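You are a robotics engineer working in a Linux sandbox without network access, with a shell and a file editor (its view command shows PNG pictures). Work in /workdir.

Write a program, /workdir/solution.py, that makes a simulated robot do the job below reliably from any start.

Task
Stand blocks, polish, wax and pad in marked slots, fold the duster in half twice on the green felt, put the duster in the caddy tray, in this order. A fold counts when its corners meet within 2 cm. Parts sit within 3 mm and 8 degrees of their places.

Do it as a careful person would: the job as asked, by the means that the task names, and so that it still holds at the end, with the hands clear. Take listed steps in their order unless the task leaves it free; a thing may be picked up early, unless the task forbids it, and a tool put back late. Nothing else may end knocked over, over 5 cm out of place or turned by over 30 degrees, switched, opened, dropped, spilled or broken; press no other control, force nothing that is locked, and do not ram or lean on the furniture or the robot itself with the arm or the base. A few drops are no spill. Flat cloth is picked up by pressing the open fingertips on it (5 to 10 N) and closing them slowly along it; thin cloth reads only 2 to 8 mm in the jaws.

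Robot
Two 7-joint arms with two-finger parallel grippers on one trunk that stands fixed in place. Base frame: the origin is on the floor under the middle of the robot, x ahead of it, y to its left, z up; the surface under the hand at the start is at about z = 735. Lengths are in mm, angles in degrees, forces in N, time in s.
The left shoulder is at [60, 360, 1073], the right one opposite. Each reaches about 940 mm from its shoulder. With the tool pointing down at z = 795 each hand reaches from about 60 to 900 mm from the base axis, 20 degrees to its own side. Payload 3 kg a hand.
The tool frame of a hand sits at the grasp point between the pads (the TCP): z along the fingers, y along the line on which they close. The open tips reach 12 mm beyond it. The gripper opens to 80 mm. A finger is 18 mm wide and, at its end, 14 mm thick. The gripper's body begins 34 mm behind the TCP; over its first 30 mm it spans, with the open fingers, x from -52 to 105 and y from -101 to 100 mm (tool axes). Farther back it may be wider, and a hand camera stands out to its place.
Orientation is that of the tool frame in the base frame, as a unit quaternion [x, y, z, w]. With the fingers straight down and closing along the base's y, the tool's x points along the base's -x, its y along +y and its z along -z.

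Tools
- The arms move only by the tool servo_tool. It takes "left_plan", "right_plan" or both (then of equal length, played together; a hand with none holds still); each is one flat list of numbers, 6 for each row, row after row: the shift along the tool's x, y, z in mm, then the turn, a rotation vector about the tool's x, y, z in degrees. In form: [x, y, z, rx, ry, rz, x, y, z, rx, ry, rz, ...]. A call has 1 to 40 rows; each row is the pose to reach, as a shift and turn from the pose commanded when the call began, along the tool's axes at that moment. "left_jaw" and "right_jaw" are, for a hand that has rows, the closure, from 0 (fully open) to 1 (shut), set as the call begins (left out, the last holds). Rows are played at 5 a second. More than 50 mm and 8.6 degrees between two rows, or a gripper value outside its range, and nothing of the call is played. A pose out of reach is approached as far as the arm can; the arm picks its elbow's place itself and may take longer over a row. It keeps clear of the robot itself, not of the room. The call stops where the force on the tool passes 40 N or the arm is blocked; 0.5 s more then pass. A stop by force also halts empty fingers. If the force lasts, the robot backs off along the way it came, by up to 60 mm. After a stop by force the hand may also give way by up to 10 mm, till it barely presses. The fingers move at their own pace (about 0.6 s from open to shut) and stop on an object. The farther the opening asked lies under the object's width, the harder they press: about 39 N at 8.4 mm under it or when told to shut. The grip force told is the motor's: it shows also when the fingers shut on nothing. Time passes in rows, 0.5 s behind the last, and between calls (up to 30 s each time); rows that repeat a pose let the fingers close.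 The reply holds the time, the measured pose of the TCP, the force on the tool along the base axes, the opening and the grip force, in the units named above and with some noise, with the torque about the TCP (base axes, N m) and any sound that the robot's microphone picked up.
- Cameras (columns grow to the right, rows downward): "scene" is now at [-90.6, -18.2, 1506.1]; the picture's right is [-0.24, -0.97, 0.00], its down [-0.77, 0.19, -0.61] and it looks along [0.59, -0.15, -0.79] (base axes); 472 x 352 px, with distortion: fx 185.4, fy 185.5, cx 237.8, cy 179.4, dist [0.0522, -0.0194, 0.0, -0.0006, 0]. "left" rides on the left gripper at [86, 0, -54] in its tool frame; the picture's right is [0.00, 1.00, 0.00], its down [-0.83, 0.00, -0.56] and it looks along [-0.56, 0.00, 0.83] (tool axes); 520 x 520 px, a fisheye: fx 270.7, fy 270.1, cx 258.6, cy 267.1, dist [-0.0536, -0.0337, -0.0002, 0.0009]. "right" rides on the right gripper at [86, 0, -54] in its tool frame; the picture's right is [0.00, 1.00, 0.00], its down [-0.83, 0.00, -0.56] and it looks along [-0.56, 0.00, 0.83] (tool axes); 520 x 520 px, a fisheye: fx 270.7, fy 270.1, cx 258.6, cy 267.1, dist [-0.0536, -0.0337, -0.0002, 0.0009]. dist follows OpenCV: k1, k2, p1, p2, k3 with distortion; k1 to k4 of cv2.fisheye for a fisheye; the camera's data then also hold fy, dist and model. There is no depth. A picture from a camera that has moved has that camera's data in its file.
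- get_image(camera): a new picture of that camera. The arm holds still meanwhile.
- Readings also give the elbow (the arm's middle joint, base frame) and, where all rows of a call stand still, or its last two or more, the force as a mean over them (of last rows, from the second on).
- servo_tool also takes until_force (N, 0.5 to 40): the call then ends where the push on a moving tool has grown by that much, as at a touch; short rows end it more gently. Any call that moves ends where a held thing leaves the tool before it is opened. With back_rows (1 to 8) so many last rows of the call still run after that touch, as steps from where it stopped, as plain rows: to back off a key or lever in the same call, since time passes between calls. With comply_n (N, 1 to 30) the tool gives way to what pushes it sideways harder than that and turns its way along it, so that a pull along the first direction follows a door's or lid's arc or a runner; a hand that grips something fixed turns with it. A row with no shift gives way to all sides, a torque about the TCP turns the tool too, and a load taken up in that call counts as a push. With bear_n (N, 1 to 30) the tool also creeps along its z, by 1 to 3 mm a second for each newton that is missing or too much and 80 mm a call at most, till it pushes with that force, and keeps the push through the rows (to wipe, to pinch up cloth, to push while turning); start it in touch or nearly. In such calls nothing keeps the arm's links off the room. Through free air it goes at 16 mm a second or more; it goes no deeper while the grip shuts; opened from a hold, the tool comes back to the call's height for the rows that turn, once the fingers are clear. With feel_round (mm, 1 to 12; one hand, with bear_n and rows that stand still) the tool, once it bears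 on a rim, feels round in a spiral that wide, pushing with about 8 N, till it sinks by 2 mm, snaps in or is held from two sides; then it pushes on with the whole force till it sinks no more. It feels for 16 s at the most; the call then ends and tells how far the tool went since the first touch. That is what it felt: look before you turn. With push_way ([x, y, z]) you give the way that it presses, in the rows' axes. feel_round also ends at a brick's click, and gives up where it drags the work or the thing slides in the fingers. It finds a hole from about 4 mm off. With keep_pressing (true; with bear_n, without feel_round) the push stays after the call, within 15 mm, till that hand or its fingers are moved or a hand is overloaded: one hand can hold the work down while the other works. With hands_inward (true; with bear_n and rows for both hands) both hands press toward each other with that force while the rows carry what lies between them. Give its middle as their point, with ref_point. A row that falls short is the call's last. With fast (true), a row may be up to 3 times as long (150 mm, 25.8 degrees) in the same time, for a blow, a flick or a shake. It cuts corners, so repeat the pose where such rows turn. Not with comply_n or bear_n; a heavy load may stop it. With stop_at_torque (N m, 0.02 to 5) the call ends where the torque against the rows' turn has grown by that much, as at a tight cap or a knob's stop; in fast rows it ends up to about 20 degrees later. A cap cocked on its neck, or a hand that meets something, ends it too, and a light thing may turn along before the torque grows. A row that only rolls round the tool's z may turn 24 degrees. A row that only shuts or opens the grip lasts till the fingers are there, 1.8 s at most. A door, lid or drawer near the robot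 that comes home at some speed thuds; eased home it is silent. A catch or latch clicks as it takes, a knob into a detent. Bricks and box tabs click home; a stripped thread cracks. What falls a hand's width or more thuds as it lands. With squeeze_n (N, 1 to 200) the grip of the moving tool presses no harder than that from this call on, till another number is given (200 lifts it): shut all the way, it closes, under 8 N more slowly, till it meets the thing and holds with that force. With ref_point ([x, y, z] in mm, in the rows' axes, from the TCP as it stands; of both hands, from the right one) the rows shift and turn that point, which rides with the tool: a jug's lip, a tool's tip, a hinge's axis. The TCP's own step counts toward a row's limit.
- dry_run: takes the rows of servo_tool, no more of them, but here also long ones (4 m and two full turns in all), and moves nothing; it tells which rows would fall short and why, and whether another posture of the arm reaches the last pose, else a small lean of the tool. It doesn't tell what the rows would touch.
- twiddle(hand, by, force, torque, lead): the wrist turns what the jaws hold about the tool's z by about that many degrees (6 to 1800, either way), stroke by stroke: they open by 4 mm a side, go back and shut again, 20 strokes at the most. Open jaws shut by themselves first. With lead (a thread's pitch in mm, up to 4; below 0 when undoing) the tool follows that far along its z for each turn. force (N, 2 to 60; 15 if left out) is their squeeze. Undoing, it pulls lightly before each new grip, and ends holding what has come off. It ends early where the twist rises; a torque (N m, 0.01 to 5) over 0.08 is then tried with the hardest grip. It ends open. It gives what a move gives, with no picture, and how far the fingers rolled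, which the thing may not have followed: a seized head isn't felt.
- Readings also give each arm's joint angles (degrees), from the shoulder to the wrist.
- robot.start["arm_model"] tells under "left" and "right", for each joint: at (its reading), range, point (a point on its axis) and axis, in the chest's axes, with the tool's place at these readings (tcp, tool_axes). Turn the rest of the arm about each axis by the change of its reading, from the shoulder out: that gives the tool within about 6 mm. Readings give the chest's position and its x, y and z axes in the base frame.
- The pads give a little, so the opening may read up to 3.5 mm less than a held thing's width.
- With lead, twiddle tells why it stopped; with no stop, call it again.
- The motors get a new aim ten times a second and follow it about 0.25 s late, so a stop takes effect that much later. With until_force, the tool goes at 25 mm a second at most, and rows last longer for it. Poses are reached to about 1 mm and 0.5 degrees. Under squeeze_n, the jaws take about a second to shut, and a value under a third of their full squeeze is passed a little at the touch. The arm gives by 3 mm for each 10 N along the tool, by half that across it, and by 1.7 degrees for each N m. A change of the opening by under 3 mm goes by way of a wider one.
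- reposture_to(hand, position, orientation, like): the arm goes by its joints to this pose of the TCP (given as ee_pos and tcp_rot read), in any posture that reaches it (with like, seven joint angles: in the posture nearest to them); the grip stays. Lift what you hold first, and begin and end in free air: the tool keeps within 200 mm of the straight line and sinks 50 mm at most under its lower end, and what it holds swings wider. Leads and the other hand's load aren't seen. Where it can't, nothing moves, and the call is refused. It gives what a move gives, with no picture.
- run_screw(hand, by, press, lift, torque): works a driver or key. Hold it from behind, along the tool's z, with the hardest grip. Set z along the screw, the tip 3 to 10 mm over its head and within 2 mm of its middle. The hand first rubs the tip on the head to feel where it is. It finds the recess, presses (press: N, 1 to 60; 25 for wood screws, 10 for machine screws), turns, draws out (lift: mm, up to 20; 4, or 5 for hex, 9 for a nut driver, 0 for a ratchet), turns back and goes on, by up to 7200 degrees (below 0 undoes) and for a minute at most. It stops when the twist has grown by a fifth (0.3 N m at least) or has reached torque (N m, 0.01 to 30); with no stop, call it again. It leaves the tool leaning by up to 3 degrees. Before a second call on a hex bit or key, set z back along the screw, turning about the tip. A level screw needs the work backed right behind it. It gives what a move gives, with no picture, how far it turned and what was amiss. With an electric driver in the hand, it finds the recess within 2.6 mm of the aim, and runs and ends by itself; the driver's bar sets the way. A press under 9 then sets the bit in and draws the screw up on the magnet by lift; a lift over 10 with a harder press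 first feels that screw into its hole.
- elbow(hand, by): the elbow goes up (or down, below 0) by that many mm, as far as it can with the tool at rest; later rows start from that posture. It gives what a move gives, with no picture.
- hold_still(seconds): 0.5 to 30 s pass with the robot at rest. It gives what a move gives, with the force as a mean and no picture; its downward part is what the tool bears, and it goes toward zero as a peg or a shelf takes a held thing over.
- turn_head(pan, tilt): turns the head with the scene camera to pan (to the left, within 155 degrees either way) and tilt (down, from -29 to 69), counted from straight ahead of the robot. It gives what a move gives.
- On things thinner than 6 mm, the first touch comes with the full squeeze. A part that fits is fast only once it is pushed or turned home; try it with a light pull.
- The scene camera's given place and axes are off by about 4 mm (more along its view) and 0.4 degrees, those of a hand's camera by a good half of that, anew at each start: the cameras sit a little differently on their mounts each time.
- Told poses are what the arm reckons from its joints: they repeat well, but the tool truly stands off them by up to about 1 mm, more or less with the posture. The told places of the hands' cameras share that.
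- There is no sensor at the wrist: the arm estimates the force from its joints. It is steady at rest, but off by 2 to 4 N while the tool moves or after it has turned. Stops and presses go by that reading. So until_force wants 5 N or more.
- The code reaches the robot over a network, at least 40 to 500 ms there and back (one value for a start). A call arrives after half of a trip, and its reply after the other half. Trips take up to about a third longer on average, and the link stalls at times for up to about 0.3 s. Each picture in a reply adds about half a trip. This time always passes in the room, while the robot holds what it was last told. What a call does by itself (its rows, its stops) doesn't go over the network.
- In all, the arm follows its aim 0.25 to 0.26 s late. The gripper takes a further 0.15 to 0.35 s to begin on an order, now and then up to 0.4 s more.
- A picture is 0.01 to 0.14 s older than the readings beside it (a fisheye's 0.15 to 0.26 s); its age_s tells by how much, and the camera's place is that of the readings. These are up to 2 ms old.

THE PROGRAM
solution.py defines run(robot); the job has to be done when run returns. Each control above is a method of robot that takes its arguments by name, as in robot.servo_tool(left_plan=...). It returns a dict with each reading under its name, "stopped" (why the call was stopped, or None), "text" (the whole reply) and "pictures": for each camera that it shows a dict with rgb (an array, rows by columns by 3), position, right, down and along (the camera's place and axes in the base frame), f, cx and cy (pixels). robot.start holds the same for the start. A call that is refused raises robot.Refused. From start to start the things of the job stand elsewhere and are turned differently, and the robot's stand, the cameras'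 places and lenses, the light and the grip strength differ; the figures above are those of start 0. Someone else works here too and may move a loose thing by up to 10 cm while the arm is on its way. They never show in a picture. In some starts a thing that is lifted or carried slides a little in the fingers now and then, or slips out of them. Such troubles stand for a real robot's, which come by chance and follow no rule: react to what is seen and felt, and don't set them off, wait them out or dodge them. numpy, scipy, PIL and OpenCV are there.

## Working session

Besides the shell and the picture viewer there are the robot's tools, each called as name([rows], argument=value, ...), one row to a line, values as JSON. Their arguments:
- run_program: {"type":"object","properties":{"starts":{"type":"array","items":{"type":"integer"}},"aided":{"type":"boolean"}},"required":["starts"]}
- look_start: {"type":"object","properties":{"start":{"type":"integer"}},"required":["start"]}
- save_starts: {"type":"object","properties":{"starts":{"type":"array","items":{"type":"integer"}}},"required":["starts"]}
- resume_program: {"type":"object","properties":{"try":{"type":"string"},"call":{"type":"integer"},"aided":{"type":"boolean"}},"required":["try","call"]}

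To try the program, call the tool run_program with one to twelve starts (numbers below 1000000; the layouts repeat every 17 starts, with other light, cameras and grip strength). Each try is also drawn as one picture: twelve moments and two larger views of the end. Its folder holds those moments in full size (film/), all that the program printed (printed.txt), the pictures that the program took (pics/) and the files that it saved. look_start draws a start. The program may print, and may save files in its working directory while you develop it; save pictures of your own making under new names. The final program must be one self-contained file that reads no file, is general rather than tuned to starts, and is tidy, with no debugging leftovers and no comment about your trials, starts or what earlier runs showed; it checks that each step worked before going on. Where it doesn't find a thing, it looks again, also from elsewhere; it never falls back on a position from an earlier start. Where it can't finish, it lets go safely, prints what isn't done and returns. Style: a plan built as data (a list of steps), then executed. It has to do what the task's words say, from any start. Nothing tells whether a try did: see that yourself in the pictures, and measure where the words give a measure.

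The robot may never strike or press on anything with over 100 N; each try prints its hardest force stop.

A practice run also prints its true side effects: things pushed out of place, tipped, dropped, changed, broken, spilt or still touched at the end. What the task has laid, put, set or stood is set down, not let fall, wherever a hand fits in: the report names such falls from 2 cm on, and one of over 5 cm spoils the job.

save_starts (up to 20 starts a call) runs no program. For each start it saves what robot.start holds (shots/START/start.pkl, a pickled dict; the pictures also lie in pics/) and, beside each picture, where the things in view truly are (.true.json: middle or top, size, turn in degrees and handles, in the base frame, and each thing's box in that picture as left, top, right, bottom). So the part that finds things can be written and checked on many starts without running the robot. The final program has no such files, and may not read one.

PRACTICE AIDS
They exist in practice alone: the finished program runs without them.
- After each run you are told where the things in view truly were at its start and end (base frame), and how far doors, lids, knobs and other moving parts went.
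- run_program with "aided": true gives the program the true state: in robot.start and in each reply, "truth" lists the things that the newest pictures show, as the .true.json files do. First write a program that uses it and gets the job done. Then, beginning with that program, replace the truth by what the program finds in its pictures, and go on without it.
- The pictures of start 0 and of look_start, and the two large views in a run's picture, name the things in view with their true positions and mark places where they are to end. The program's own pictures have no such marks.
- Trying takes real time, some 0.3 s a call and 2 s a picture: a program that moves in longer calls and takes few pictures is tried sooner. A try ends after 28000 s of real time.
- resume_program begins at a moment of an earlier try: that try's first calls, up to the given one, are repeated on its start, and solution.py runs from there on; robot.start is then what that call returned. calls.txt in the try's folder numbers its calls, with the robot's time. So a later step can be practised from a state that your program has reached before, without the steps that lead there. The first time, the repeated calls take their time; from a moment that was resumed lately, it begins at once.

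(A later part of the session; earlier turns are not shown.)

```bash
cd /workdir/dev/src; cat 60_outline.py 62_cloth_hands.py 65_duster.py
```

```text
# ---------------------------------------------------------------- seeing the duster

DUSTER_SIDE = 294.0


def fit_line(points):
    """A point and the direction, from the first towards the last, of the line that most of the points lie on."""
    weights = np.ones(len(points))
    for scale in (12.0, 6.0, 3.0, 2.0, 2.0):
        middle = np.average(points, 0, weights)
        along = np.linalg.svd((points - middle) * np.sqrt(weights)[:, None], full_matrices=False)[2][0]
        weights = 1 / (1 + ((points - middle) @ across(along) / scale) ** 2) ** 2
    return middle, along * np.sign(along @ (points[-1] - points[0]))


def crossing(first, second):
    (start, along), (other, other_along) = first, second
    return start + along * ((other - start) @ across(other_along)) / (along @ across(other_along) + 1e-9)


@dataclass
class Corner:
    tip: np.ndarray
    inward: np.ndarray
    angle: float
    sharpness: float  # 1 where two straight edges meet in a point

    @property
    def likeness(self):
        """How much it looks like one of the cloth's own corners, from 0 to 1."""
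        return self.sharpness * ramp(self.angle, 135, 100) * ramp(self.angle, -10, 80)

    def inside(self, depth):
        return self.tip + self.inward * depth


class Outline:
    """The duster's outline on the table, from pictures taken above it."""
    CELL = 2.0

    def __init__(self, views, spots, hidden_by=()):
        self.origin = spots[0, 0, :2]
        yellow, warmth = np.full((2, *spots.shape[:2]), np.inf)
        for view in views:
            pixels = view.project(spots)
            unseen = np.where(sample(view.clear_of(hidden_by), pixels) > 0.9, 0.0, np.inf)
            yellow = np.minimum(yellow, sample(view.colour("yellow"), pixels) + unseen)
            warmth = np.minimum(warmth, sample(view.rgb @ np.float32((1, 0, -1)), pixels) + unseen)
        seen = np.isfinite(yellow)
        self.shade = sample(views[-1].tones[..., 0], views[-1].project(spots))
        self.warmth = np.where(seen, warmth, 0.0).astype(np.float32)
        patches, _ = ndimage.label(ndimage.binary_opening(seen & (yellow > 0.5)))
        self.mask = ndimage.binary_fill_holes(patches == 1 + np.bincount(patches.ravel(), minlength=2)[1:].argmax())
        self.points = spots[self.mask][:, :2]
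        self.share = len(self.points) * (self.CELL / DUSTER_SIDE) ** 2
        self.is_whole = self.share > 0.1 and (ndimage.binary_dilation(self.mask, iterations=2) & ~seen).sum() < 25

    @cached_property
    def rim(self):
        """Points round the outline, anticlockwise and 2 mm apart, where the colour is halfway to the ground's."""
        def evened(ring):
            ring = ndimage.gaussian_filter1d(ring, 1.0, axis=0, mode="wrap")
            along = np.r_[0.0, np.cumsum(norm(np.diff(ring, axis=0)))]
            return np.column_stack([np.interp(np.arange(0, along[-1], 2.0), along, values) for values in ring.T])

        contours, _ = cv2.findContours(self.mask.astype(np.uint8), cv2.RETR_EXTERNAL, cv2.CHAIN_APPROX_NONE)
        rim = evened(self.origin + contours[0][:, 0, ::-1] * self.CELL)
        inward = across(unit(np.roll(rim, -3, 0) - np.roll(rim, 3, 0)))
        cuts = self.read(self.warmth, rim[:, None] + np.arange(-5.5, 6.0)[:, None] * inward[:, None])
        ground, cloth = cuts[:, :1], cuts[:, -1:]
        shifts = np.where(cloth[:, 0] > ground[:, 0] + 20, 6.0 - ramp(cuts, ground, cloth + 1e-3).sum(1), 0.0)
        return evened(rim + shifts[:, None] * inward)

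    def read(self, plan, points):
        return sample(plan, ((np.asarray(points)[..., :2] - self.origin) / self.CELL)[..., ::-1])

    @cached_property
    def depths(self):
        inside, outside = (ndimage.distance_transform_edt(mask) for mask in (self.mask, ~self.mask))
        return ((inside - outside) * self.CELL).astype(np.float32)

    def depth(self, points):
        """How far inside the outline the points lie; below 0 outside it."""
        return self.read(self.depths, points)

    @cached_property
    def creases(self):
        """How sharply the shade changes at each spot of the cloth, from 0 to 1."""
        steepness = ndimage.gaussian_gradient_magnitude(self.shade, 0.8) / self.CELL
        return (ramp(steepness, 0.004, 0.03) * (self.depths > 6)).astype(np.float32)

    def corner_at(self, index):
        edges = [fit_line(np.take(self.rim, index + side * np.arange(4, 24), 0, mode="wrap")) for side in (1, -1)]
        (_, ahead), (_, behind) = edges
        angle, point = (heading(behind) - heading(ahead)) % 360, crossing(*edges)
        blunt = norm(point - self.rim[index]) * np.sin(np.radians(angle / 2))
        return Corner(point if blunt < 4.0 else self.rim[index], way(heading(ahead) + angle / 2), angle, ramp(blunt, 11, 3))

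    @cached_property
    def corners(self):
        def angles(reach):
            ahead, behind = (np.roll(self.rim, side * reach, 0) - self.rim for side in (-1, 1))
            return np.degrees(np.arctan2((across(ahead) * behind).sum(1), (ahead * behind).sum(1))) % 360

        blunt = (angles(7) + angles(20)) / 2
        tips = (blunt == ndimage.minimum_filter1d(blunt, 25, mode="wrap")) & (blunt < 148)
        return [self.corner_at(index) for index in np.flatnonzero(tips | (blunt == blunt.min()))]

    def quad(self, facing):
        """The four corners that span the largest area, anticlockwise from the side that looks most towards facing."""
        def area(corners):
            tips = np.array([corner.tip for corner in corners])
            return (across(tips) * np.roll(tips, -1, 0)).sum()

        corners = max(itertools.combinations_with_replacement(self.corners, 4), key=area)
        first = max(range(4), key=lambda i: across(unit(corners[i].tip - corners[i - 3].tip)) @ way(facing))
        return corners[first:] + corners[:first]

    def on_rim(self, point):
        """The point, moved square to the outline till it lies on it."""
        nearest = norm(self.rim - point).argmin()
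        middle, along = fit_line(np.take(self.rim, nearest + np.arange(-14, 15), 0, mode="wrap"))
        return middle + along * ((point - middle) @ along)

    def is_straight(self, start, end, within=13.0):
        return abs(self.depth(np.linspace(start, end, 30))).max() < within

    def near_sides(self):
        """The left and the right corner of each straight side that both arms can get at and may be an edge."""
        shortest = np.interp(self.share, (0.32, 0.35, 0.54, 0.63), (400, 205, 205, 170))
        return [(left, right) for left, right in itertools.permutations(self.corners, 2)
                if shortest < norm(right.tip - left.tip) < 315 and -162 < heading(right.tip - left.tip) < -25
                and self.is_straight(left.tip, right.tip, 28.0)
                and self.depth([(left.tip + right.tip) / 2 + 70 * across(unit(right.tip - left.tip))])[0] > 10]

    @cached_property
    def near_edge(self):
        return self.quad(180)[:2]

    def rung(self, distance):
        """The points of the left and the right side that lie so far from the corners of the near edge."""
        ends = []
        for corner, onward in zip(self.near_edge, (-1, 1)):
            side = np.roll(self.rim, -norm(self.rim - corner.tip).argmin(), 0)[::onward]
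            point = side[(norm(side - corner.tip) > distance).argmax()]
            ends.append(corner.tip + unit(point - corner.tip) * distance)
        return np.array(ends)

    @property
    def is_flat(self):
        """Whether the cloth lies open, but for a narrow hem at its far edge."""
        left, right = self.near_edge
        widths = [norm(np.subtract(*self.rung(distance))) for distance in (20, 80, 145, 190, 232)]
        return (self.share > 0.74 and min(left.likeness, right.likeness) > 0.6 and self.is_straight(left.tip, right.tip)
                and all(abs(width - DUSTER_SIDE) < 14 for width in widths))

    def is_rectangle(self, width, length, filled):
        """Whether the smallest rectangle round it has sides within these ranges and is filled by that share."""
        if self.share < 0.1:
            return False
        short, long = sorted(cv2.minAreaRect(self.rim.astype(np.float32))[1])
        return (width[0] < short < width[1] and length[0] < long < length[1]
                and self.share * DUSTER_SIDE ** 2 > filled * short * long)

    @property
    def is_halved(self):
        return self.is_rectangle((138, 155), (285, 309), 0.92)

    @property
    def is_quartered(self):
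        return self.is_rectangle((138, 160), (138, 161), 0.945)
# ---------------------------------------------------------------- holding cloth

def hand_pair(middle, z, gap, axis=-90.0, pitch=0.0):
    """Both tools back to back on a line that runs from the left one towards axis, their jaws closing across it."""
    return {hand: tool_pose(at(middle[:2] - SIDE[hand] * gap / 2 * way(axis), z), axis + 90 - 90 * SIDE[hand], pitch)
            for hand in HANDS}


class ClothHands:
    """Takes hold of cloth, moves it and lets it go. Tools are given as a pose for each hand that takes part."""
    OPENING = 44.0
    # The stages of a scoop: how far the outer fingertip is past the fold, its height, the opening and the hand's lean.
    SCOOP = ((-4, 3.2, 44, 12), (2, 3.5, 39, 12), (6, 9, 34, 20), (11, 15, 26, 28), (17, 20, 16, 32), (22, 21, 5, 32))

    def __init__(self, arms, bench):
        self.arms, self.bench = arms, bench

    def holds(self, hand, thickest=16.0):
        return 1.1 < self.arms.opening(hand) < thickest

    def holders(self):
        return [hand for hand in HANDS if self.holds(hand)]

    def span(self):
        """The middle between the hands, how far they are apart and the heading from the left to the right one."""
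        left, right = (self.arms.pose(hand).place for hand in HANDS)
        return (left + right) / 2, norm((right - left)[:2]), heading(right - left)

    def hovering(self, tool, gap):
        """The tool's pose with the fingertips that far over the ground."""
        tips = tool(at(grid((-9, 9), (-36, 0, 36)), TIP))
        return tool.shifted((gap + (self.bench.ground(tips) - tips)[..., 2].max()) * UP)

    def has_room(self, hand, tool):
        tool, parts = self.hovering(tool, 4.0), self.bench.others()
        return self.bench.fits(hand, tool, self.OPENING) and hand_clearance(tool, self.OPENING, parts) > 12.0

    def reach(self, tools, gap):
        """Brings open hands over their places, each from its own side, and down to gap. Tells if they got there."""
        arms = self.arms
        apart = np.subtract(*(tools.get(hand, arms.pose(hand)).place[:2] for hand in HANDS))
        aside = at(unit(apart), 0.0) * max(270.0 - norm(apart), 0.0) / len(tools)
        above = {hand: tool.at_height(TRAVEL_Z) for hand, tool in tools.items()}
        if not arms.travel({hand: tool.shifted(SIDE[hand] * aside) for hand, tool in above.items()}, self.OPENING):
            return False
        arms.follow({hand: line(arms.pose(hand), above[hand]) + line(above[hand], self.hovering(tool, gap + 24), 25.0)
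                     + [self.hovering(tool, gap + extra) for extra in (12, 4, 0, 0)]
                     for hand, tool in tools.items()}, squeeze_n=200)
        return all(arms.is_at(hand, self.hovering(tool, gap)) for hand, tool in tools.items())

    def shut(self, hands):
        self.arms.grip(hands, 5.0)
        self.arms.grip(hands, 0.0, 4)
        return all(map(self.holds, hands))

    def pinch(self, tools):
        """Presses the open fingertips on flat cloth and closes them bit by bit. Tells whether all hands hold it."""
        arms = self.arms
        if not self.reach(tools, 5.0):
            return False
        misread = max(-np.dot(arms.readings[f"{hand}_contact_force"], tool.axes[:, 2]) for hand, tool in tools.items())
        trying = tools
        for press, widths in ((6.0, (36, 29, 22)), (8.0, (36, 29, 22, 15)), (9.0, (36, 29, 22, 15, 8))):
            if trying is not tools:
                arms.move(trying)
                arms.grip(trying, self.OPENING)
            press += float(np.clip(misread, 0.0, 4.0))
            arms.grip(trying, None, 5, bear_n=press)
            for width in widths:
                arms.grip(trying, width, bear_n=press)
            arms.move({hand: arms.pose(hand).shifted(5.0 * UP) for hand in trying})
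            self.shut(trying)
            trying = {hand: self.hovering(tools[hand], 8.0) for hand in trying if not self.holds(hand, 5.0)}
            if not trying:
                break
        return all(map(self.holds, tools))

    def scoop(self, hand, fold, yaw):
        """Takes a fold that runs along yaw, the cloth to its left. Tells whether the jaws hold it.

        The outer finger turns the fold up while the hand leans over it, so that the inner one drags no layer.
        """
        def tool(inward, height, opening, lean):
            outer_tip = tool_pose(at(fold + inward * way(yaw + 90), ground + height), yaw)
            return outer_tip @ Pose(np.zeros(3), turn((-lean, 0, 0))) @ Pose(np.array([0, opening / 2, -TIP]), np.eye(3))

        arms, ground = self.arms, self.bench.ground(fold)[2]
        above = tool(-4, 120, self.OPENING, 12)
        if not (all(self.bench.fits(hand, tool(*stage).shifted(3 * UP), stage[2]) for stage in self.SCOOP)
                and arms.travel({hand: above}, self.OPENING)):
            return False
        arms.move({hand: above.shifted(-100 * UP)}, 25.0, squeeze_n=200)
        for stage in self.SCOOP:
            arms.move({hand: tool(*stage)}, 7.0, stage[2])
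        return self.shut([hand])

    def carry(self, tools, step=15.0):
        """Moves hands that hold the cloth. Tells whether they all got there with it."""
        for _ in range(4):
            stopped = self.arms.move(tools, step)
            if not stopped or not all(map(self.holds, tools)):
                break
        return not stopped and all(map(self.holds, tools))

    def tauten(self):
        """Draws the hands apart till the cloth pulls on them, and eases off. Gives how far apart they are then."""
        middle, _, axis = self.span()
        self.arms.move(hand_pair(middle, middle[2], DUSTER_SIDE, axis), 2.5, until_force=5.0)
        gap = self.span()[1] - 5.0
        self.arms.move(hand_pair(middle, middle[2], gap, axis))
        return gap

    def lay(self, tools_at, drop):
        """Lays cloth that hangs down by drop, drawing it along. tools_at(distance, z) gives the poses that far on."""
        return all(self.carry(tools_at(distance, FELT_Z + height), step)
                   for distance, height, step in ((0, drop + 12, 15), (70, drop - 37, 10), (drop + 35, 19, 12)))

    def release(self, hands, onward=(0.0, 0.0)):
        """Opens the jaws and lifts them out with a stroke onward, which tips over what they held."""
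        arms = self.arms
        arms.grip(hands, max(20.0, *map(arms.opening, hands)), 3)
        aside = {hand: arms.pose(hand).shifted(at(onward, 19.0)) for hand in hands}
        arms.follow({hand: line(arms.pose(hand), tool, 8.0) + line(tool, tool.at_height(max(tool.place[2], TRAVEL_Z)), 25.0)
                     for hand, tool in aside.items()})
# ---------------------------------------------------------------- folding the duster

class Folder:
    """Spreads the duster on the felt, folds it and puts it away."""
    HALF = DUSTER_SIDE / 2
    CROSSING = (-75.0, 15.0)  # where on the felt the two folds cross

    def __init__(self, arms, bench):
        self.arms, self.bench, self.hands = arms, bench, ClothHands(arms, bench)
        self.misses = []

    def spot(self, x, y):
        return self.bench.felt((x, y, 0.0))[:2]

    def stand_by(self, hand):
        goal = tool_pose((420, 470 * SIDE[hand] - 80, TABLE_Z + 250))
        if not self.arms.is_at(hand, goal):
            self.arms.travel({hand: goal})
            self.arms.ease(hand, goal)

    def outline(self, views):
        bench = self.bench
        spots = bench.ground(bench.felt.place[:2] + grid(np.arange(-300, 400, 2), np.arange(-520, 460, 2)))
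        return Outline(views, spots + 2 * UP, bench.clouds().values())

    def look(self):
        """The duster's outline, seen from further places while it isn't seen whole."""
        bench, views = self.bench, []
        for hand, eye in (("right", (-10, 20, 340)), ("left", (90, 230, 320)), ("right", (20, -260, 330))):
            self.stand_by(OTHER[hand])
            self.arms.ease(hand)
            views.append(bench.view_from(hand, bench.felt, eye, pitch=12.0))
            outline = self.outline(views)
            if outline.is_whole and norm(outline.points.mean(0) - self.spot(*eye[:2])) < 220:
                break
        if outline.share < 0.05:
            raise StepFailed("the duster is nowhere to be seen")
        return outline

    def look_past(self, holder):
        """The duster's outline as the free hand sees it."""
        return self.outline([self.bench.view_from(OTHER[holder], self.bench.felt, (-70, 25 - 70 * SIDE[holder], 330))])

    def spread(self):
        """Lays the duster out by the corners of an edge till it lies flat. Where none shows, it is hung out first."""
        passes = 0
        for _ in range(18):
            outline = self.look()
            if outline.is_flat:
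                return
            tools = self.best_of(self.edge_pinches(outline)) if passes < 3 else {}
            passes = passes + 1 if tools else 0
            if not tools:
                self.hang_out(outline)
            elif self.take(tools):
                self.lay_by_edge()
        raise StepFailed("the duster would not lie flat")

    def hang_out(self, outline):
        """Hung up by its rim and laid down, the cloth trails a corner. Stretched by that, it trails an edge."""
        tools = self.best_of(self.rim_pinches(outline))
        for hand in tools:
            self.stand_by(OTHER[hand])
        if not self.take(tools):
            return
        trail = self.draw_out()
        for holder in self.hands.holders():
            outline = self.look_past(holder)
            if outline.share > 0.1 and self.take(self.best_of(self.corner_pinches(outline, holder, trail))):
                self.lay_across()
            else:
                self.set_down()

    def edge_pinches(self, outline):
        """Merits and tools for both hands: the ends of a near side."""
        for corners in outline.near_sides():
            side = corners[1].tip - corners[0].tip
            left, right = (self.end_pinch(outline, hand, corner.tip, unit(side)) for hand, corner in zip(HANDS, corners))
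            merit = sum(corner.likeness for corner in corners) - abs(norm(side) - DUSTER_SIDE) / 40 - unit(side)[1]
            if left and right and norm(left["left"].place - right["right"].place) > 135:
                yield merit, left | right

    def end_pinch(self, outline, hand, tip, along):
        """The hand's tool at its end of a side, as far out as it has room and both fingers find cloth."""
        inset = grid(np.arange(28, 102, 4), np.arange(4, 54, 4)).reshape(-1, 2)
        spots = tip + inset @ [along * SIDE[hand], across(along)]
        outer, inner = (outline.depth(spots + side * across(along)) for side in (-27, 27))
        costs = inset[:, 0] + 4 * abs(outer - 5) + 4 * np.maximum(20 - inner, 0) + 20 * self.missed(spots)
        return self.best_of((-cost, {hand: hand_pair(spot, 0.0, 0.0, heading(along))[hand]})
                            for spot, cost in zip(spots, costs) if cost < 150)

    def rim_pinches(self, outline):
        """Merits and tools for one hand: smooth places of the rim."""
        rim = outline.rim
        for point, along in zip(rim[::4], unit(np.roll(rim, -14, 0) - np.roll(rim, 14, 0))[::4]):
            tool = tool_pose(at(point + 19 * across(along), 0.0), wrap(heading(along) + 90, 180))
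            patch = tool(at(grid(np.arange(-15, 16, 5), np.arange(-35, 36, 5)), 0.0))
            merit = (min(outline.depth(patch[3]).min(), 10) / 10 - 4 * outline.read(outline.creases, patch).mean()
                     - point[0] / 150 - self.missed(tool.place[:2]))
            yield from ((merit, {"left": tool}), (merit - 0.5, {"right": tool}))

    def corner_pinches(self, outline, holder, trail):
        """Merits and tools for the free hand: corners that trail, about a side's length from the holder or more."""
        for corner, depth in itertools.product(outline.corners, (40.0, 50.0, 60.0, 70.0)):
            place = corner.inside(depth)
            to_holder = self.arms.pose(holder).place[:2] - place
            tool = tool_pose(at(place, 0.0), heading(to_holder))
            overhang = -min(*outline.depth(tool([(0, -30, 0), (0, 30, 0)])), 0.0)
            cost = 0.4 * abs(norm(to_holder) - 230) + 0.5 * depth + 2.5 * overhang - corner.tip @ trail
            if norm(to_holder) > 165:
                yield corner.likeness - cost / 40 - self.missed(place), {OTHER[holder]: tool}

    def missed(self, places):
        """How often a pinch has missed at about these places."""
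        return sum(norm(places - miss) < 9.0 for miss in self.misses)

    def best_of(self, choices):
        """The tools of the highest merit that have room."""
        return next((tools for _, tools in sorted(choices, key=lambda choice: -choice[0])
                     if all(self.hands.has_room(hand, tool) for hand, tool in tools.items())), {})

    def take(self, tools):
        """Pinches up the cloth. Tells whether that worked; if not, the hands are lifted off."""
        if not tools or self.hands.pinch(tools):
            return bool(tools)
        self.misses += [tool.place[:2] for hand, tool in tools.items() if not self.hands.holds(hand)]
        self.hands.release(list(tools))
        return False

    def hang_up(self):
        middle, gap, axis = self.hands.span()
        return (self.hands.carry(hand_pair(middle, FELT_Z + 150, gap, axis))
                and self.hands.carry(hand_pair(self.spot(-150, 25), FELT_Z + 310, gap), 20.0))

    def lay_out(self, end, towards, gap, drop):
        """Lays down the cloth that hangs from both hands, drawing it along a heading up to a spot of the felt."""
        def tools_at(distance, z):
            return hand_pair(self.spot(*end) + (distance - drop - 35) * way(towards), z, gap, towards - 90)

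        if self.hands.lay(tools_at, drop):
            self.hands.release(HANDS, 30 * way(towards))

    def lay_across(self):
        """Lays down the cloth that the hands hold across it, aslant, so that a trailing edge faces the robot."""
        if self.hang_up():
            self.lay_out((125, 32), -25.0, self.hands.span()[1] + 18.0, 240.0)
        self.set_down()

    def lay_by_edge(self):
        """Lays the cloth down taut. If an end of the held edge hangs over, a side is turned towards the robot."""
        if self.hang_up():
            gap = self.hands.tauten()
            self.lay_out(*(((155, 25), 0.0) if gap > 215 else ((118, 112), 32.0)), gap, 270.0)
        self.set_down()

    def draw_out(self):
        """Hangs up the cloth by the hand that holds it and lays it out long. Gives the way that it trails."""
        arms, hands = self.arms, self.hands
        hand = hands.holders()[0]
        start, towards = (((470.0, self.spot(0, -65)[1]), 90.0) if hand == "left" else (self.spot(-150, 150), -43.0))

        def tools_at(distance, z):
            return {hand: tool_pose(at(start + distance * way(towards), z), towards + 180)}

        lifted = arms.pose(hand).at_height(max(arms.pose(hand).place[2], FELT_Z + 260))
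        if not (hands.carry({hand: lifted}, 20.0) and hands.carry(tools_at(0, FELT_Z + 410), 25.0)
                and hands.lay(tools_at, 375.0)):
            hands.release([hand])
        return -way(towards)

    def back_off(self, hand):
        """Takes an empty hand straight away from the other one, then to its own side."""
        _, gap, axis = self.hands.span()
        if gap < 260:
            self.arms.move({hand: self.arms.pose(hand).shifted(at(way(axis), 0.0) * SIDE[hand] * (gap - 260))})
        self.stand_by(hand)

    def set_down(self):
        """Lays the cloth down if a hand holds it, and lets go."""
        for hand in self.hands.holders()[:1]:
            if self.arms.pose(hand).place[2] > FELT_Z + 32:
                self.hands.release([OTHER[hand]])
                self.back_off(OTHER[hand])
                self.draw_out()
        shut = [hand for hand in HANDS if self.arms.opening(hand) < 17.0]
        if shut:
            self.hands.release(shut)
        self.back_off("left")

    def fold_once(self):
        """Both hands lift the cloth by its middle line and lay it down doubled. The right one keeps hold."""
        hands, outline = self.hands, self.look()
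        if not outline.is_flat:
            raise StepFailed("the duster no longer lies flat")
        left, right = map(outline.on_rim, outline.rung(self.HALF))
        middle, gap, axis = (left + right) / 2, norm(right - left) - 13.0, heading(right - left)

        def tools_at(distance, z):
            return hand_pair(self.spot(*self.CROSSING) + (self.HALF + 35 - distance, 0), z, gap)

        if not (hands.pinch(hand_pair(middle, 0.0, gap - 4.0, axis))
                and hands.carry(hand_pair(middle, FELT_Z + 120, gap, axis))
                and hands.carry(tools_at(0, FELT_Z + 185)) and hands.lay(tools_at, self.HALF)):
            raise StepFailed("the hands did not keep hold of the duster")
        hands.release(["left"], 35 * way(180))
        if not self.look_past("right").is_halved:
            raise StepFailed("the corners of the first fold do not meet")

    def fold_twice(self):
        """The right hand takes its end of the first fold in an arc to the other end, which rolls its half over."""
        pivot = self.spot(*self.CROSSING)
        length = norm(self.arms.pose("right").place[:2] - pivot)

        def tool(angle):
            height = np.interp(angle, (0, 8, 25, 60, 110, 160, 180), (0, 30, 60, 60, 30, 22, 4))
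            radius = np.sqrt(length ** 2 - height ** 2) - 6 * ramp(angle, 0, 30) * ramp(angle, 185, 150)
            return tool_pose(at(pivot + radius * way(angle - 90), FELT_Z + 19 + height), 90 + 0.8 * angle)

        self.stand_by("left")
        if self.arms.follow({"right": [tool(angle) for angle in np.arange(7.5, 181, 7.5)]}):
            raise StepFailed("the hand did not keep hold of the duster")
        self.hands.release(["right"], 35 * way(180))
        if not self.look().is_quartered:
            raise StepFailed("the corners of the second fold do not meet")

    def look_into_tray(self):
        self.stand_by("left")
        view = self.bench.view_from("right", self.bench.caddy, (10, 0, 260), pitch=10.0)
        self.bench.track_caddy(view)
        return self.outline([view])

    def put_away(self):
        """Draws the folded duster into the tray, and again if it is left behind still folded."""
        for _ in range(5):
            outline = self.look_into_tray()
            tray = self.bench.caddy @ Pose(Caddy.TRAY, np.eye(3))
            inside = outline.share > 0.1 and (abs(tray.inverse(at(outline.points, 0.0))[:, :2]) < Caddy.TRAY_SIZE / 2).all()
            outline = outline if inside else self.look()
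            if not outline.is_quartered:
                raise StepFailed("the duster has come unfolded")
            if inside:
                return
            self.draw_into(tray, outline)
        raise StepFailed("the hand did not keep hold of the duster")

    def draw_into(self, tray, outline):
        """Takes the duster by its second fold and draws it, low, over the rim into the tray."""
        first, second = (corner.tip for corner in outline.quad(-90)[:2])
        fold, yaw = outline.on_rim((first + second) / 2), heading(second - first)
        route = [tool_pose(at(fold + 10 * way(yaw - 90), FELT_Z + 48), yaw),
                 *(tray @ tool_pose((0, y, z)) for y, z in ((170, 59), (60, 59), (-10, 44), (-65, 21))
                   if y < tray.inverse(at(fold, 0.0))[1] - 20)]
        if self.hands.scoop("right", fold, yaw) and all(self.hands.carry({"right": pose}, 14.0) for pose in route):
            self.hands.release(["right"], -20 * tray.axes[:2, 1])
        self.set_down()
```

```bash
cd /workdir/dev/src; cat 40_arms.py; cat ../dbg.py ../sm.py ../cl.py
```

```text
# ---------------------------------------------------------------- the arms

HANDS = ("left", "right")
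SIDE = {"left": 1.0, "right": -1.0}
OTHER = {"left": "right", "right": "left"}
SHOULDER = {hand: np.array([60.0, 360.0 * SIDE[hand], 1073.0]) for hand in HANDS}
CAMERA = np.array([86.0, 0.0, -54.0])
FINGERS_DOWN = np.diag([-1.0, 1.0, -1.0])
TIP = 12.5
FULLY_OPEN = 80.0
TRAVEL_Z = TABLE_Z + 135.0


def tool_pose(place, yaw=0.0, pitch=0.0):
    """Fingers down, the camera looking towards yaw; pitch leans the hand that way, which lifts the camera."""
    return Pose(np.array(place, float), spin(yaw) @ FINGERS_DOWN @ turn((0.0, pitch, 0.0)))


def camera_pose(eye, yaw=0.0, pitch=0.0):
    """The tool's pose that brings its camera to eye."""
    return tool_pose(eye, yaw, pitch) @ Pose(-CAMERA, np.eye(3))


def easy_yaw(hand, place):
    """The yaw in the middle of the wrist's range."""
    return heading(place - SHOULDER[hand]) - 45.0 * SIDE[hand]


def yaw_of(hand, pose):
    """The tool's yaw, counted the way round that the wrist can go."""
    easy = easy_yaw(hand, pose.place)
    return easy + wrap(heading(pose.axes[:, 1]) - 90.0 - easy)


def stretch(hand, pose):
    """How far the wrist is from the shoulder."""
    flange = pose((0.0, 0.0, -207.0)) - SHOULDER[hand]
    return norm(flange - 88.0 * unit(flange - (flange @ pose.axes[:, 2]) * pose.axes[:, 2]))


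def in_reach(hand, pose):
    return 210 < stretch(hand, pose) < 692 and abs(yaw_of(hand, pose) - easy_yaw(hand, pose.place)) < 152


def hand_boxes(opening):
    """The hand's shape in the tool's frame: the lowest and the highest corner of each of its boxes."""
    half = opening / 2
    return [((-9.5, -half - 14, -34), (9.5, half + 14, TIP)), ((-11, -half - 20, -34), (11, half + 20, -5)),
            ((-12, -half - 27, -34), (12, half + 27, -12)), ((-23, -102, -110), (23, 102, -34)),
            ((-50, -20, -110), (0, 20, -42)), ((0, -20, -90), (92, 20, -46)), ((0, -20, -90), (105, 20, -58)),
            ((-50, -95, -250), (50, 95, -105))]


@cache
def hand_points(opening):
    return np.vstack([list(itertools.product(*(np.linspace(a, b, int((b - a) / gap) + 2)
                                               for a, b, gap in zip(low, high, (16, 16, 80)))))
                      for low, high in hand_boxes(opening)])


def hand_clearance(pose, opening, points):
    """The least distance between the points and a hand at the pose."""
    local = pose.inverse(points)
    return min(box_distance(local, *box).min(initial=100.0) for box in hand_boxes(opening))


def line(start, end, step=40.0, twist=8.0):
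    """Poses from just after start to end, at most step and twist apart."""
    count = max(norm(end.place - start.place) / step, norm(turn_vector(start.axes.T @ end.axes)) / twist, 1)
    return [start.towards(end, share) for share in np.linspace(0, 1, int(np.ceil(count)) + 1)[1:]]


def swing(hand, start, end, step=40.0):
    """Like line, but turning the way round that the wrist can go."""
    first, last = yaw_of(hand, start), yaw_of(hand, end)
    unturned = Pose(end.place, spin(first - last) @ end.axes)
    lean = norm(turn_vector(start.axes.T @ unturned.axes))
    count = int(np.ceil(max(norm(end.place - start.place) / step, (abs(last - first) + lean) / 8.2, 1)))
    return [start.towards(unturned, share).nudged(np.r_[np.zeros(5), (last - first) * share])
            for share in np.linspace(0, 1, count + 1)[1:]]


class Arms:
    """Moves the hands by poses in the base frame and keeps the latest readings."""
    ROWS = 40

    def __init__(self, robot):
        self.robot = robot
        self.readings = dict(robot.start)
        self.mount_error = {hand: np.zeros(6) for hand in HANDS}

    def pose(self, hand):
        return Pose(np.array(self.readings[f"{hand}_ee_pos"], float),
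                    Rotation.from_quat(self.readings[f"{hand}_tcp_rot"]).as_matrix())

    def opening(self, hand):
        return float(self.readings[f"{hand}_width"])

    def view(self, camera, reply):
        picture = reply["pictures"][camera]
        if camera not in HANDS:
            return View(picture)
        return View(picture, self.pose(camera), self.opening(camera), self.mount_error[camera])

    def look(self, camera):
        return self.view(camera, self.robot.get_image(camera=camera))

    def servo(self, **order):
        """One call of the servo. Gives why it stopped early, or None."""
        reply = self.robot.servo_tool(**order)
        self.readings.update(reply)
        return reply["stopped"]

    def follow(self, paths, opening=None, **options):
        """Plays a list of poses for each given hand, all in the same time. Gives why it stopped early, or None."""
        paths = {hand: line(self.pose(hand), path[0], 48.0, 8.4) + path[1:] for hand, path in paths.items()}
        count = max(map(len, paths.values()))
        paths = {hand: self.spread([self.pose(hand), *path], count) for hand, path in paths.items()}
        for first in range(0, count, self.ROWS):
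            order = dict(options)
            for hand, path in paths.items():
                order[f"{hand}_plan"] = self.rows(*path[first:first + 1 + self.ROWS])
                if opening is not None:
                    order[f"{hand}_jaw"] = float(np.clip(1 - opening / FULLY_OPEN, 0.0, 1.0))
            stopped = self.servo(**order)
            if stopped:
                return stopped
        return None

    @staticmethod
    def rows(start, *path):
        return [float(n) for row in map(start.inverse.__matmul__, path) for n in (*row.place, *turn_vector(row.axes))]

    def can_reach(self, hand, goal):
        path = self.spread([self.pose(hand), *swing(hand, self.pose(hand), goal)], 12)
        return "every row is in reach" in self.robot.dry_run(**{f"{hand}_plan": self.rows(*path)})["text"]

    @staticmethod
    def spread(path, count):
        """The same path in count steps."""
        marks = np.linspace(0, len(path) - 1, count + 1)[:-1]
        return [path[int(mark)].towards(path[int(mark) + 1], mark % 1) for mark in marks] + path[-1:]

    def move(self, goals, step=40.0, opening=None, **options):
        """Moves each given hand straight to its goal and lets it come to rest."""
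        paths = {hand: swing(hand, self.pose(hand), goal, step) for hand, goal in goals.items()}
        count = max(map(len, paths.values()))
        return self.follow({hand: self.spread([self.pose(hand), *path], count)[1:] + path[-1:]
                            for hand, path in paths.items()}, opening, **options)

    def travel(self, goals, opening=None):
        """Takes empty hands to their goals, first rising clear of everything on the table."""
        low = {hand: self.pose(hand).at_height(TRAVEL_Z) for hand in goals if self.pose(hand).place[2] < TRAVEL_Z - 5}
        if low:
            self.move(low)
        for _ in range(2):
            self.move(goals, 45.0, opening)
            short = [hand for hand, goal in goals.items() if not self.is_at(hand, goal)]
            if not short:
                return True
            for hand in short:
                self.unwind(hand)
        return False

    def is_at(self, hand, goal):
        off = goal.inverse @ self.pose(hand)
        return norm(off.place) < 8.0 and norm(turn_vector(off.axes)) < 3.0

    def touch(self, hand, goal, force=7.0, step=5.0):
        """Moves slowly towards the goal; tells whether the hand met something on the way."""
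        return bool(self.follow({hand: line(self.pose(hand), goal, step)}, until_force=force))

    def grip(self, hands, opening, rows=1, **options):
        return self.follow({hand: [self.pose(hand)] * rows for hand in hands}, opening, **options)

    def let_go(self, hand):
        """Sets down whatever the jaws hold, opens them and lifts the hand clear. Gives the height of the release."""
        if self.opening(hand) > 0.8 and self.readings[f"{hand}_grip_force"] > 2.0:
            self.touch(hand, self.pose(hand).at_height(TABLE_Z + TIP), 6.0)
            self.grip([hand], self.opening(hand) + 22.0)
        height = self.pose(hand).place[2]
        self.move({hand: self.pose(hand).at_height(max(height, TRAVEL_Z))}, 20.0)
        return height

    def trim(self, hand, goal):
        """Brings the hand to the goal as nearly as its joints allow."""
        for _ in range(5):
            self.move({hand: goal}, 10.0)
            off = self.pose(hand).place - goal.place
            if norm(off[:2]) < 0.3 and abs(off[2]) < 1.0:
                return

    def unwind(self, hand, goal=None):
        """Brings an empty arm back into its plain posture, elbow up, high over the table."""
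        if self.pose(hand).place[2] < TABLE_Z + 240:
            self.move({hand: self.pose(hand).at_height(TABLE_Z + 270)})
        goal = goal or tool_pose(at(SHOULDER[hand] + (400, 0, 0), TABLE_Z + 290))
        try:
            self.readings.update(self.robot.reposture_to(
                hand=hand, position=goal.place.tolist(), like=[0, -15, 0, 140, 0, 55, 0],
                orientation=Rotation.from_matrix(goal.axes).as_quat().tolist()))
        except self.robot.Refused as refusal:
            print(f"The {hand} arm keeps its posture: {refusal}")

    def ease(self, hand, goal=None):
        """Unwinds an empty arm if its upper arm has rolled far."""
        if abs(self.readings[f"{hand}_joint angles"][2]) > 48.0:
            self.unwind(hand, goal)

    def park(self, *hands):
        """Takes hands to their own sides, out of each other's way and clear of the work."""
        goals = {hand: tool_pose((420.0, 540.0 * SIDE[hand], TABLE_Z + 270)) for hand in hands}
        away = {hand: goal for hand, goal in goals.items() if not self.is_at(hand, goal)}
        if away:
            self.travel(away)

    def make_room_for(self, hand):
        if self.pose(OTHER[hand]).place[1] * SIDE[hand] > (-250.0 if hand == "left" else -500.0):
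            self.park(OTHER[hand])
        self.ease(hand)

# ---- development only
import pickle as _pk, time as _tm, sys as _sys
np.set_printoptions(suppress=True, precision=1, linewidth=200)
_T0 = _tm.time(); _S = dict(n=0, calls=0, truth={}, arms=None)
def _log(*a):
    print('[%d %.0fs w%.0f]' % (_S['calls'], _S['arms'].readings['time'] if _S['arms'] else 0, _tm.time() - _T0), *a, file=_LOG); _LOG.flush()
_LOG = open('log.txt', 'w')
def _note(rep):
    _S['calls'] += 1
    for t in rep.get('truth') or []: _S['truth'][t['name']] = t
def _look(self, camera):
    rep = self.robot.get_image(camera=camera); _note(rep); _S['arms'] = self
    who = _sys._getframe(1).f_code.co_name
    d = {k: v for k, v in self.readings.items() if k not in ('pictures', 'arm_model', 'text')}; d.update(rep)
    if camera in HANDS: d['fix'] = self.mount_error[camera]
    _pk.dump(d, open('p%03d_%s_%s.pkl' % (_S['calls'], camera, who.strip('<>')), 'wb'))
    return self.view(camera, rep)
Arms.look = _look
def _servo(self, **order):
    rep = self.robot.servo_tool(**order); _note(rep); _S['arms'] = self
    self.readings.update(rep)
    extra = [l for l in rep['text'].split('\n') if any(w in l for w in ('sound', 'heard', 'short', 'felt', 'slid')) and not l.startswith('stopped')]
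    if rep['stopped'] or extra:
        hs = [h for h in HANDS if h + '_plan' in order]
        _log('   stop:', (rep['stopped'] or '').split('; the commanded')[0].replace('the force on the tool changed by as much as was asked', 'touch').replace('the held thing left the tool','LEFT').replace('stopped in ',''), [e[:200] for e in extra], *['%s %.1f/%.0fN' % (self.pose(h).place.round(), self.opening(h), self.readings[h+'_grip_force']) for h in hs], *([np.round(self.readings[h+'_joint angles']).astype(int) for h in HANDS] if 'as was asked' not in (rep['stopped'] or '') else []))
    return rep['stopped']
Arms.servo = _servo
def _fmt(v):
    if isinstance(v, Part): return v.name
    if isinstance(v, Pose): return 'P(%s %s)' % (v.place, turn_vector(v.axes))
    if isinstance(v, Grasp): i = v.hold.inverse; return 'G(%s w%.0f %s foot %s up %s)' % (v.hand, v.width, v.final, i.place, np.degrees(i.axes[:2, 2]))
    if isinstance(v, View): return 'V'
    if isinstance(v, (tuple, list)): return '(' + ', '.join(map(_fmt, v[:8])) + ')'
    if isinstance(v, dict): return '{' + ', '.join('%s: %s' % (_fmt(a), _fmt(b)) for a, b in v.items()) + '}'
    if isinstance(v, np.ndarray): return str(v).replace('\n', '') if v.size < 14 else 'arr'
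    if isinstance(v, float): return '%.2f' % v
    return str(v)[:200]
def _tr(part):
    t = next((t for n, t in _S['truth'].items() if part.name.split()[0] in n.split() and 'foot_top_z' in t), None)
    return t and 'TRUE %s yaw %s tilt %s' % (t['centre'], t['yaw'], t['tilt'])
def _trace(cls, name, after=None):
    f = getattr(cls, name)
    def g(self, *a, **k):
        r = f(self, *a, **k)
        if name in ('unwind', 'can_reach'): _S['calls'] += 1
        try: _log(name, _fmt(a), '->', _fmt(r), after(self, *a) if after else '')
        except Exception as e: _log(name, 'tracer', repr(e))
        return r
    setattr(cls, name, g)
_pp = lambda s, p, *a: '%s %s' % (_fmt(s.poses.get(p)), _tr(p))
_trace(Arms, 'unwind', lambda s, h, *a: s.readings[h + '_joint angles'])
_trace(Bench, 'measure_caddy', lambda s: _fmt((s.felt, s.caddy, s.arms.mount_error['right'])))
for _n in ('search', 'hunt'): _trace(Bench, _n, lambda s, p, *a: _tr(p))
_trace(Stander, 'nudge', lambda s, p: _tr(p))
for _n in ('recheck', 'check_seated', 'tell_ends'): _trace(Bench, _n, _pp)
_trace(Bench, 'survey')
_trace(Arms, 'can_reach')
_trace(Bench, 'track_caddy', lambda s, *a: _fmt(s.caddy))
for _n in ('pick', 'measure_hold', 'try_slot', 'set_aside', 'carry'): _trace(Stander, _n, lambda s, p, *a: _tr(p))

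#!/usr/bin/env python3
"""sm.py RUN: short summary of each start"""
import sys,glob,re
for d in sorted(glob.glob('/workdir/runs/%s_*'%sys.argv[1]),key=lambda d:int(d.split('start')[1])):
    L=open(d+'/log.txt').read().split('\n'); out=[]; last=''; sides=''; cloth=False
    for l in L:
        m=re.match(r'\[(\d+) (\d+)s w(\d+)\] (.*)',l)
        if not m: continue
        n,t,w,x=m.groups()
        if x.startswith('look'): cloth=True; last=' '.join(re.findall(r'\d\d:(\d+)',x))
        if 'sides' in x: sides=re.sub(r'[. ]+',' ',x.split('sides')[1].split(']')[0].strip(' ['))
        if x.startswith('shut'): out.append('j'+'/'.join(re.findall(r'\(([\d.]+), [\d.]+\)',x)))
        if x.startswith('tauten'): out.append('t%d'%float(x.split()[1]))
        if x.startswith('lay False'): out.append('LAYFAIL')
        if 'stop:' in x and 'touch' not in x:
            out.append(('slip' if 'LEFT' in x else 'meet' if 'would meet' in x else 'reach' if 'out of reach' in x else 'FORCE' if 'force' in x else 'stop')+'@'+n)
        if x.startswith('>> Done'):
            k=x.split()
            if 'fold' in x or 'tray' in x: out.append('%s@%s<%s|%s>'%('F2' if 'again' in x else 'F1' if 'fold' in x else 'TRAY',n,last,sides))
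            elif 'pad' in x: out.append('PARTS@%s(%ss)'%(n,t))
            elif 'spread' in x: out.append('FLAT@'+n)
        elif x.startswith('>>'): out.append('!@%s %s<%s|%s>'%(n,x[3:].split(':')[-1][:50],last,sides))
        if 'Traceback' in x: out.append('CRASH@'+n)
    print(d.split('/')[-1],'%ss w%s:'%(t,w),' '.join(out))
#!/usr/bin/env python3
"""cl.py RUN [px] [max per start] [starts..]: one row of cloth looks for each start"""
import sys,glob,os,re; sys.path.insert(0,'/workdir/dev')
from lib import *
px=int(sys.argv[2]) if len(sys.argv)>2 else 150; n=int(sys.argv[3]) if len(sys.argv)>3 else 9; ims=[]
for d in sorted(glob.glob('/workdir/runs/%s_*'%sys.argv[1]),key=lambda d:int(d.split('start')[1])):
    s=d.split('start')[1]
    if sys.argv[4:] and s not in sys.argv[4:]: continue
    L=[l for l in open(d+'/log.txt') if re.search(r'\] (look |shut|lay)',l)]
    ns=[int(l[1:].split()[0]) for l,m in zip(L,L[1:]+['']) if '] look' in l and '] look' not in m]
    row=[thumb(glob.glob(d+'/p%03d_*'%k)[0],px,215,'%s:%d'%(s,k)) for k in ns]
    ims+=row+[np.zeros((px,px,3),np.uint8)]*(-len(row)%n)
save('/tmp/m.png',tile(ims,n))
```

```bash
cd /workdir/dev; ./cl.py 080 140 14; ./sm.py 080 | cut -c1-420; nproc; uptime
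```

```text
080_start52 996s w1922: slip@122 PARTS@200(373s) j2.0 j0.0 j2.0 j2.0/2.0 t204 j2.0/2.0 t206 meet@299 j2.0 j2.3 meet@344 j2.0/1.7 t179 j2.6/2.0 t168 j2.0 j2.2 j0.0/2.0 j2.0 t235 CRASH@464 !@464 CRASH TimeoutError('cloth time limit') (2135, '_gu<175 338 282 201 190 138|284 219 315 141 >
080_start53 940s w1860: PARTS@165(320s) j6.5 j6.1 j4.2 j0.0 j1.9 j2.3/1.9 t177 j2.3/1.9 t235 FLAT@287 j1.9/1.9 !@307  the corners of the first fold do not meet.<1 296 297 291 292 5|273 132 296 148 > j1.9/1.9 t248 j1.9/1.9 t243 FLAT@357 j1.9/1.9 !@377  the corners of the first fold do not meet.<4 297 295 297 295 4|276 132 298 149 > j3.4/5.7 j11.0 j2.7 t248 j1.9/1.9 t243 CRASH@447 !@447 CRASH TimeoutError('cloth time l
080_start54 938s w1944: PARTS@145(308s) j2.4 j1.9 j1.9/12.2 j2.7 t143 meet@213 j1.6/1.9 t207 j0.0/1.9 j1.9 t237 FLAT@278 j1.9/1.9 !@298  the corners of the first fold do not meet.<7 292 289 293 290 1|274 129 290 145 > FORCE@307 j1.9/1.9 t250 j1.9/1.9 t246 FLAT@348 j1.9/1.9 !@368  the corners of the first fold do not meet.<36 314 286 292 264 23|276 129 288 157 > j5.1/1.9 j3.5 t243 CRASH@404 !@404 CRASH TimeoutError('c
080_start55 932s w1956: PARTS@162(311s) j3.0 j1.8 j1.9 j2.1 j1.9/1.8 t226 j1.9/8.4 j2.1 t168 j2.4/2.5 t165 j1.9 j2.7 j2.1/1.9 t286 j1.9/1.9 t240 FLAT@401 j1.9/1.9 !@421  the corners of the first fold do not meet.<286 291 6 1 286 291|278 135 290 146 > CRASH@425 !@425 CRASH TimeoutError('cloth time limit') (2135, '_gu<286 291 6 1 286 291|278 135 290 146 >
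080_start56 587s w728: slip@116 !@141  the polish is nowhere to be seen.<|> !@163  the polish is nowhere to be seen.<|> !@185  the polish is nowhere to be seen.<|> !@207  the polish is nowhere to be seen.<|> !@229  the polish is nowhere to be seen.<|> !@251  the polish is nowhere to be seen.<|> !@275  the polish is nowhere to be seen.<|> !@276  stand the polish in its slot.<|> !@276  stand the wax in its slot.<|> !@2
080_start57 1116s w2151: slip@222 PARTS@269(476s) j5.6 j2.6 j0.0 j2.0 j0.0/2.3 j2.6 t169 meet@358 j2.3/2.0 t170 j2.0/3.0 t204 j2.0 j2.6 j2.0/2.0 t148 meet@462 j2.0/2.0 t199 j2.0/2.0 t231 FLAT@514 j2.0/2.0 !@534  the corners of the first fold do not meet.<295 296 10 12 287 288|279 136 301 147 > CRASH@538 !@538 CRASH TimeoutError('cloth time limit') (2135, '_gu<295 296 10 12 287 288|279 136 301 147 >
080_start58 987s w2013: PARTS@179(365s) j5.1 j11.1 j3.0 j10.5 j2.4 j2.1 j2.7 j3.9 j2.7 j2.1 j1.8 j2.1/2.1 t247 FLAT@388 j2.1/2.1 !@408  the corners of the first fold do not meet.<14 290 281 293 284 4|271 134 290 147 > j2.1/1.8 t250 CRASH@434 !@434 CRASH TimeoutError('cloth time limit') (2135, '_gu<14 290 281 293 284 4|299 149 293 149 >
080_start59 276s w362: slip@110 !@132  the polish is nowhere to be seen.<|> !@140  no hand can get at the polish.<|> !@141  no hand can get at the polish.<|> !@141  no hand can get at the polish.<|> !@141  no hand can get at the polish.<|> !@141  no hand can get at the polish.<|> !@141  no hand can get at the polish.<|> !@141  stand the polish in its slot.<|> !@141  stand the wax in its slot.<|> !@141  stand the pad 
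080_start60 1065s w2103: PARTS@239(443s) j3.0 j1.9 j0.0/1.9 j0.0 slip@309 j1.9 t156 j0.0/1.9 j0.0 j1.9 t242 j2.3/1.9 t194 FORCE@396 FORCE@398 j0.0 FORCE@404 FORCE@405 FORCE@408 j1.9 j1.9 j1.9 j6.8 j2.7 j1.9/1.9 t233 CRASH@503 !@503 CRASH TimeoutError('cloth time limit') (2135, '_gu<282 329 124 118 277 277|285 172 300 182 >
080_start61 1075s w1481: slip@40 slip@646 !@727  no hand can get at the polish.<|> !@728  no hand can get at the polish.<|> !@728  no hand can get at the polish.<|> !@728  no hand can get at the polish.<|> !@728  no hand can get at the polish.<|> !@728  no hand can get at the polish.<|> !@728  no hand can get at the polish.<|> !@728  stand the polish in its slot.<|> !@728  stand the wax in its slot.<|> !@728  stand t
080_start62 1024s w2114: slip@149 PARTS@175(382s) j2.5 j0.0 slip@215 j2.2 j0.0/2.0 j1.6 t140 meet@251 FORCE@262 FORCE@263 FORCE@264 FORCE@266 j1.8/1.8 t228 FORCE@284 FORCE@285 FORCE@286 FORCE@287 j1.6/0.0 FORCE@293 FORCE@294 FORCE@295 FORCE@296 FORCE@297 j0.0 FORCE@303 FORCE@304 FORCE@305 FORCE@306 FORCE@307 FORCE@308 j2.0 t238 FLAT@324 j1.8/1.8 !@344  the corners of the first fold do not meet.<294 295 7 7 298 299|28
080_start63 243s w316: slip@72 slip@86 !@121  no hand can get at the purple block.<|> !@122  no hand can get at the purple block.<|> !@122  no hand can get at the purple block.<|> !@122  no hand can get at the purple block.<|> !@122  no hand can get at the purple block.<|> !@122  no hand can get at the purple block.<|> !@122  no hand can get at the purple block.<|> !@122  stand the sanding blocks in their slots.<|> !
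2
 08:28:27 up 11:21,  0 users,  load average: 0.59, 0.69, 0.62
```

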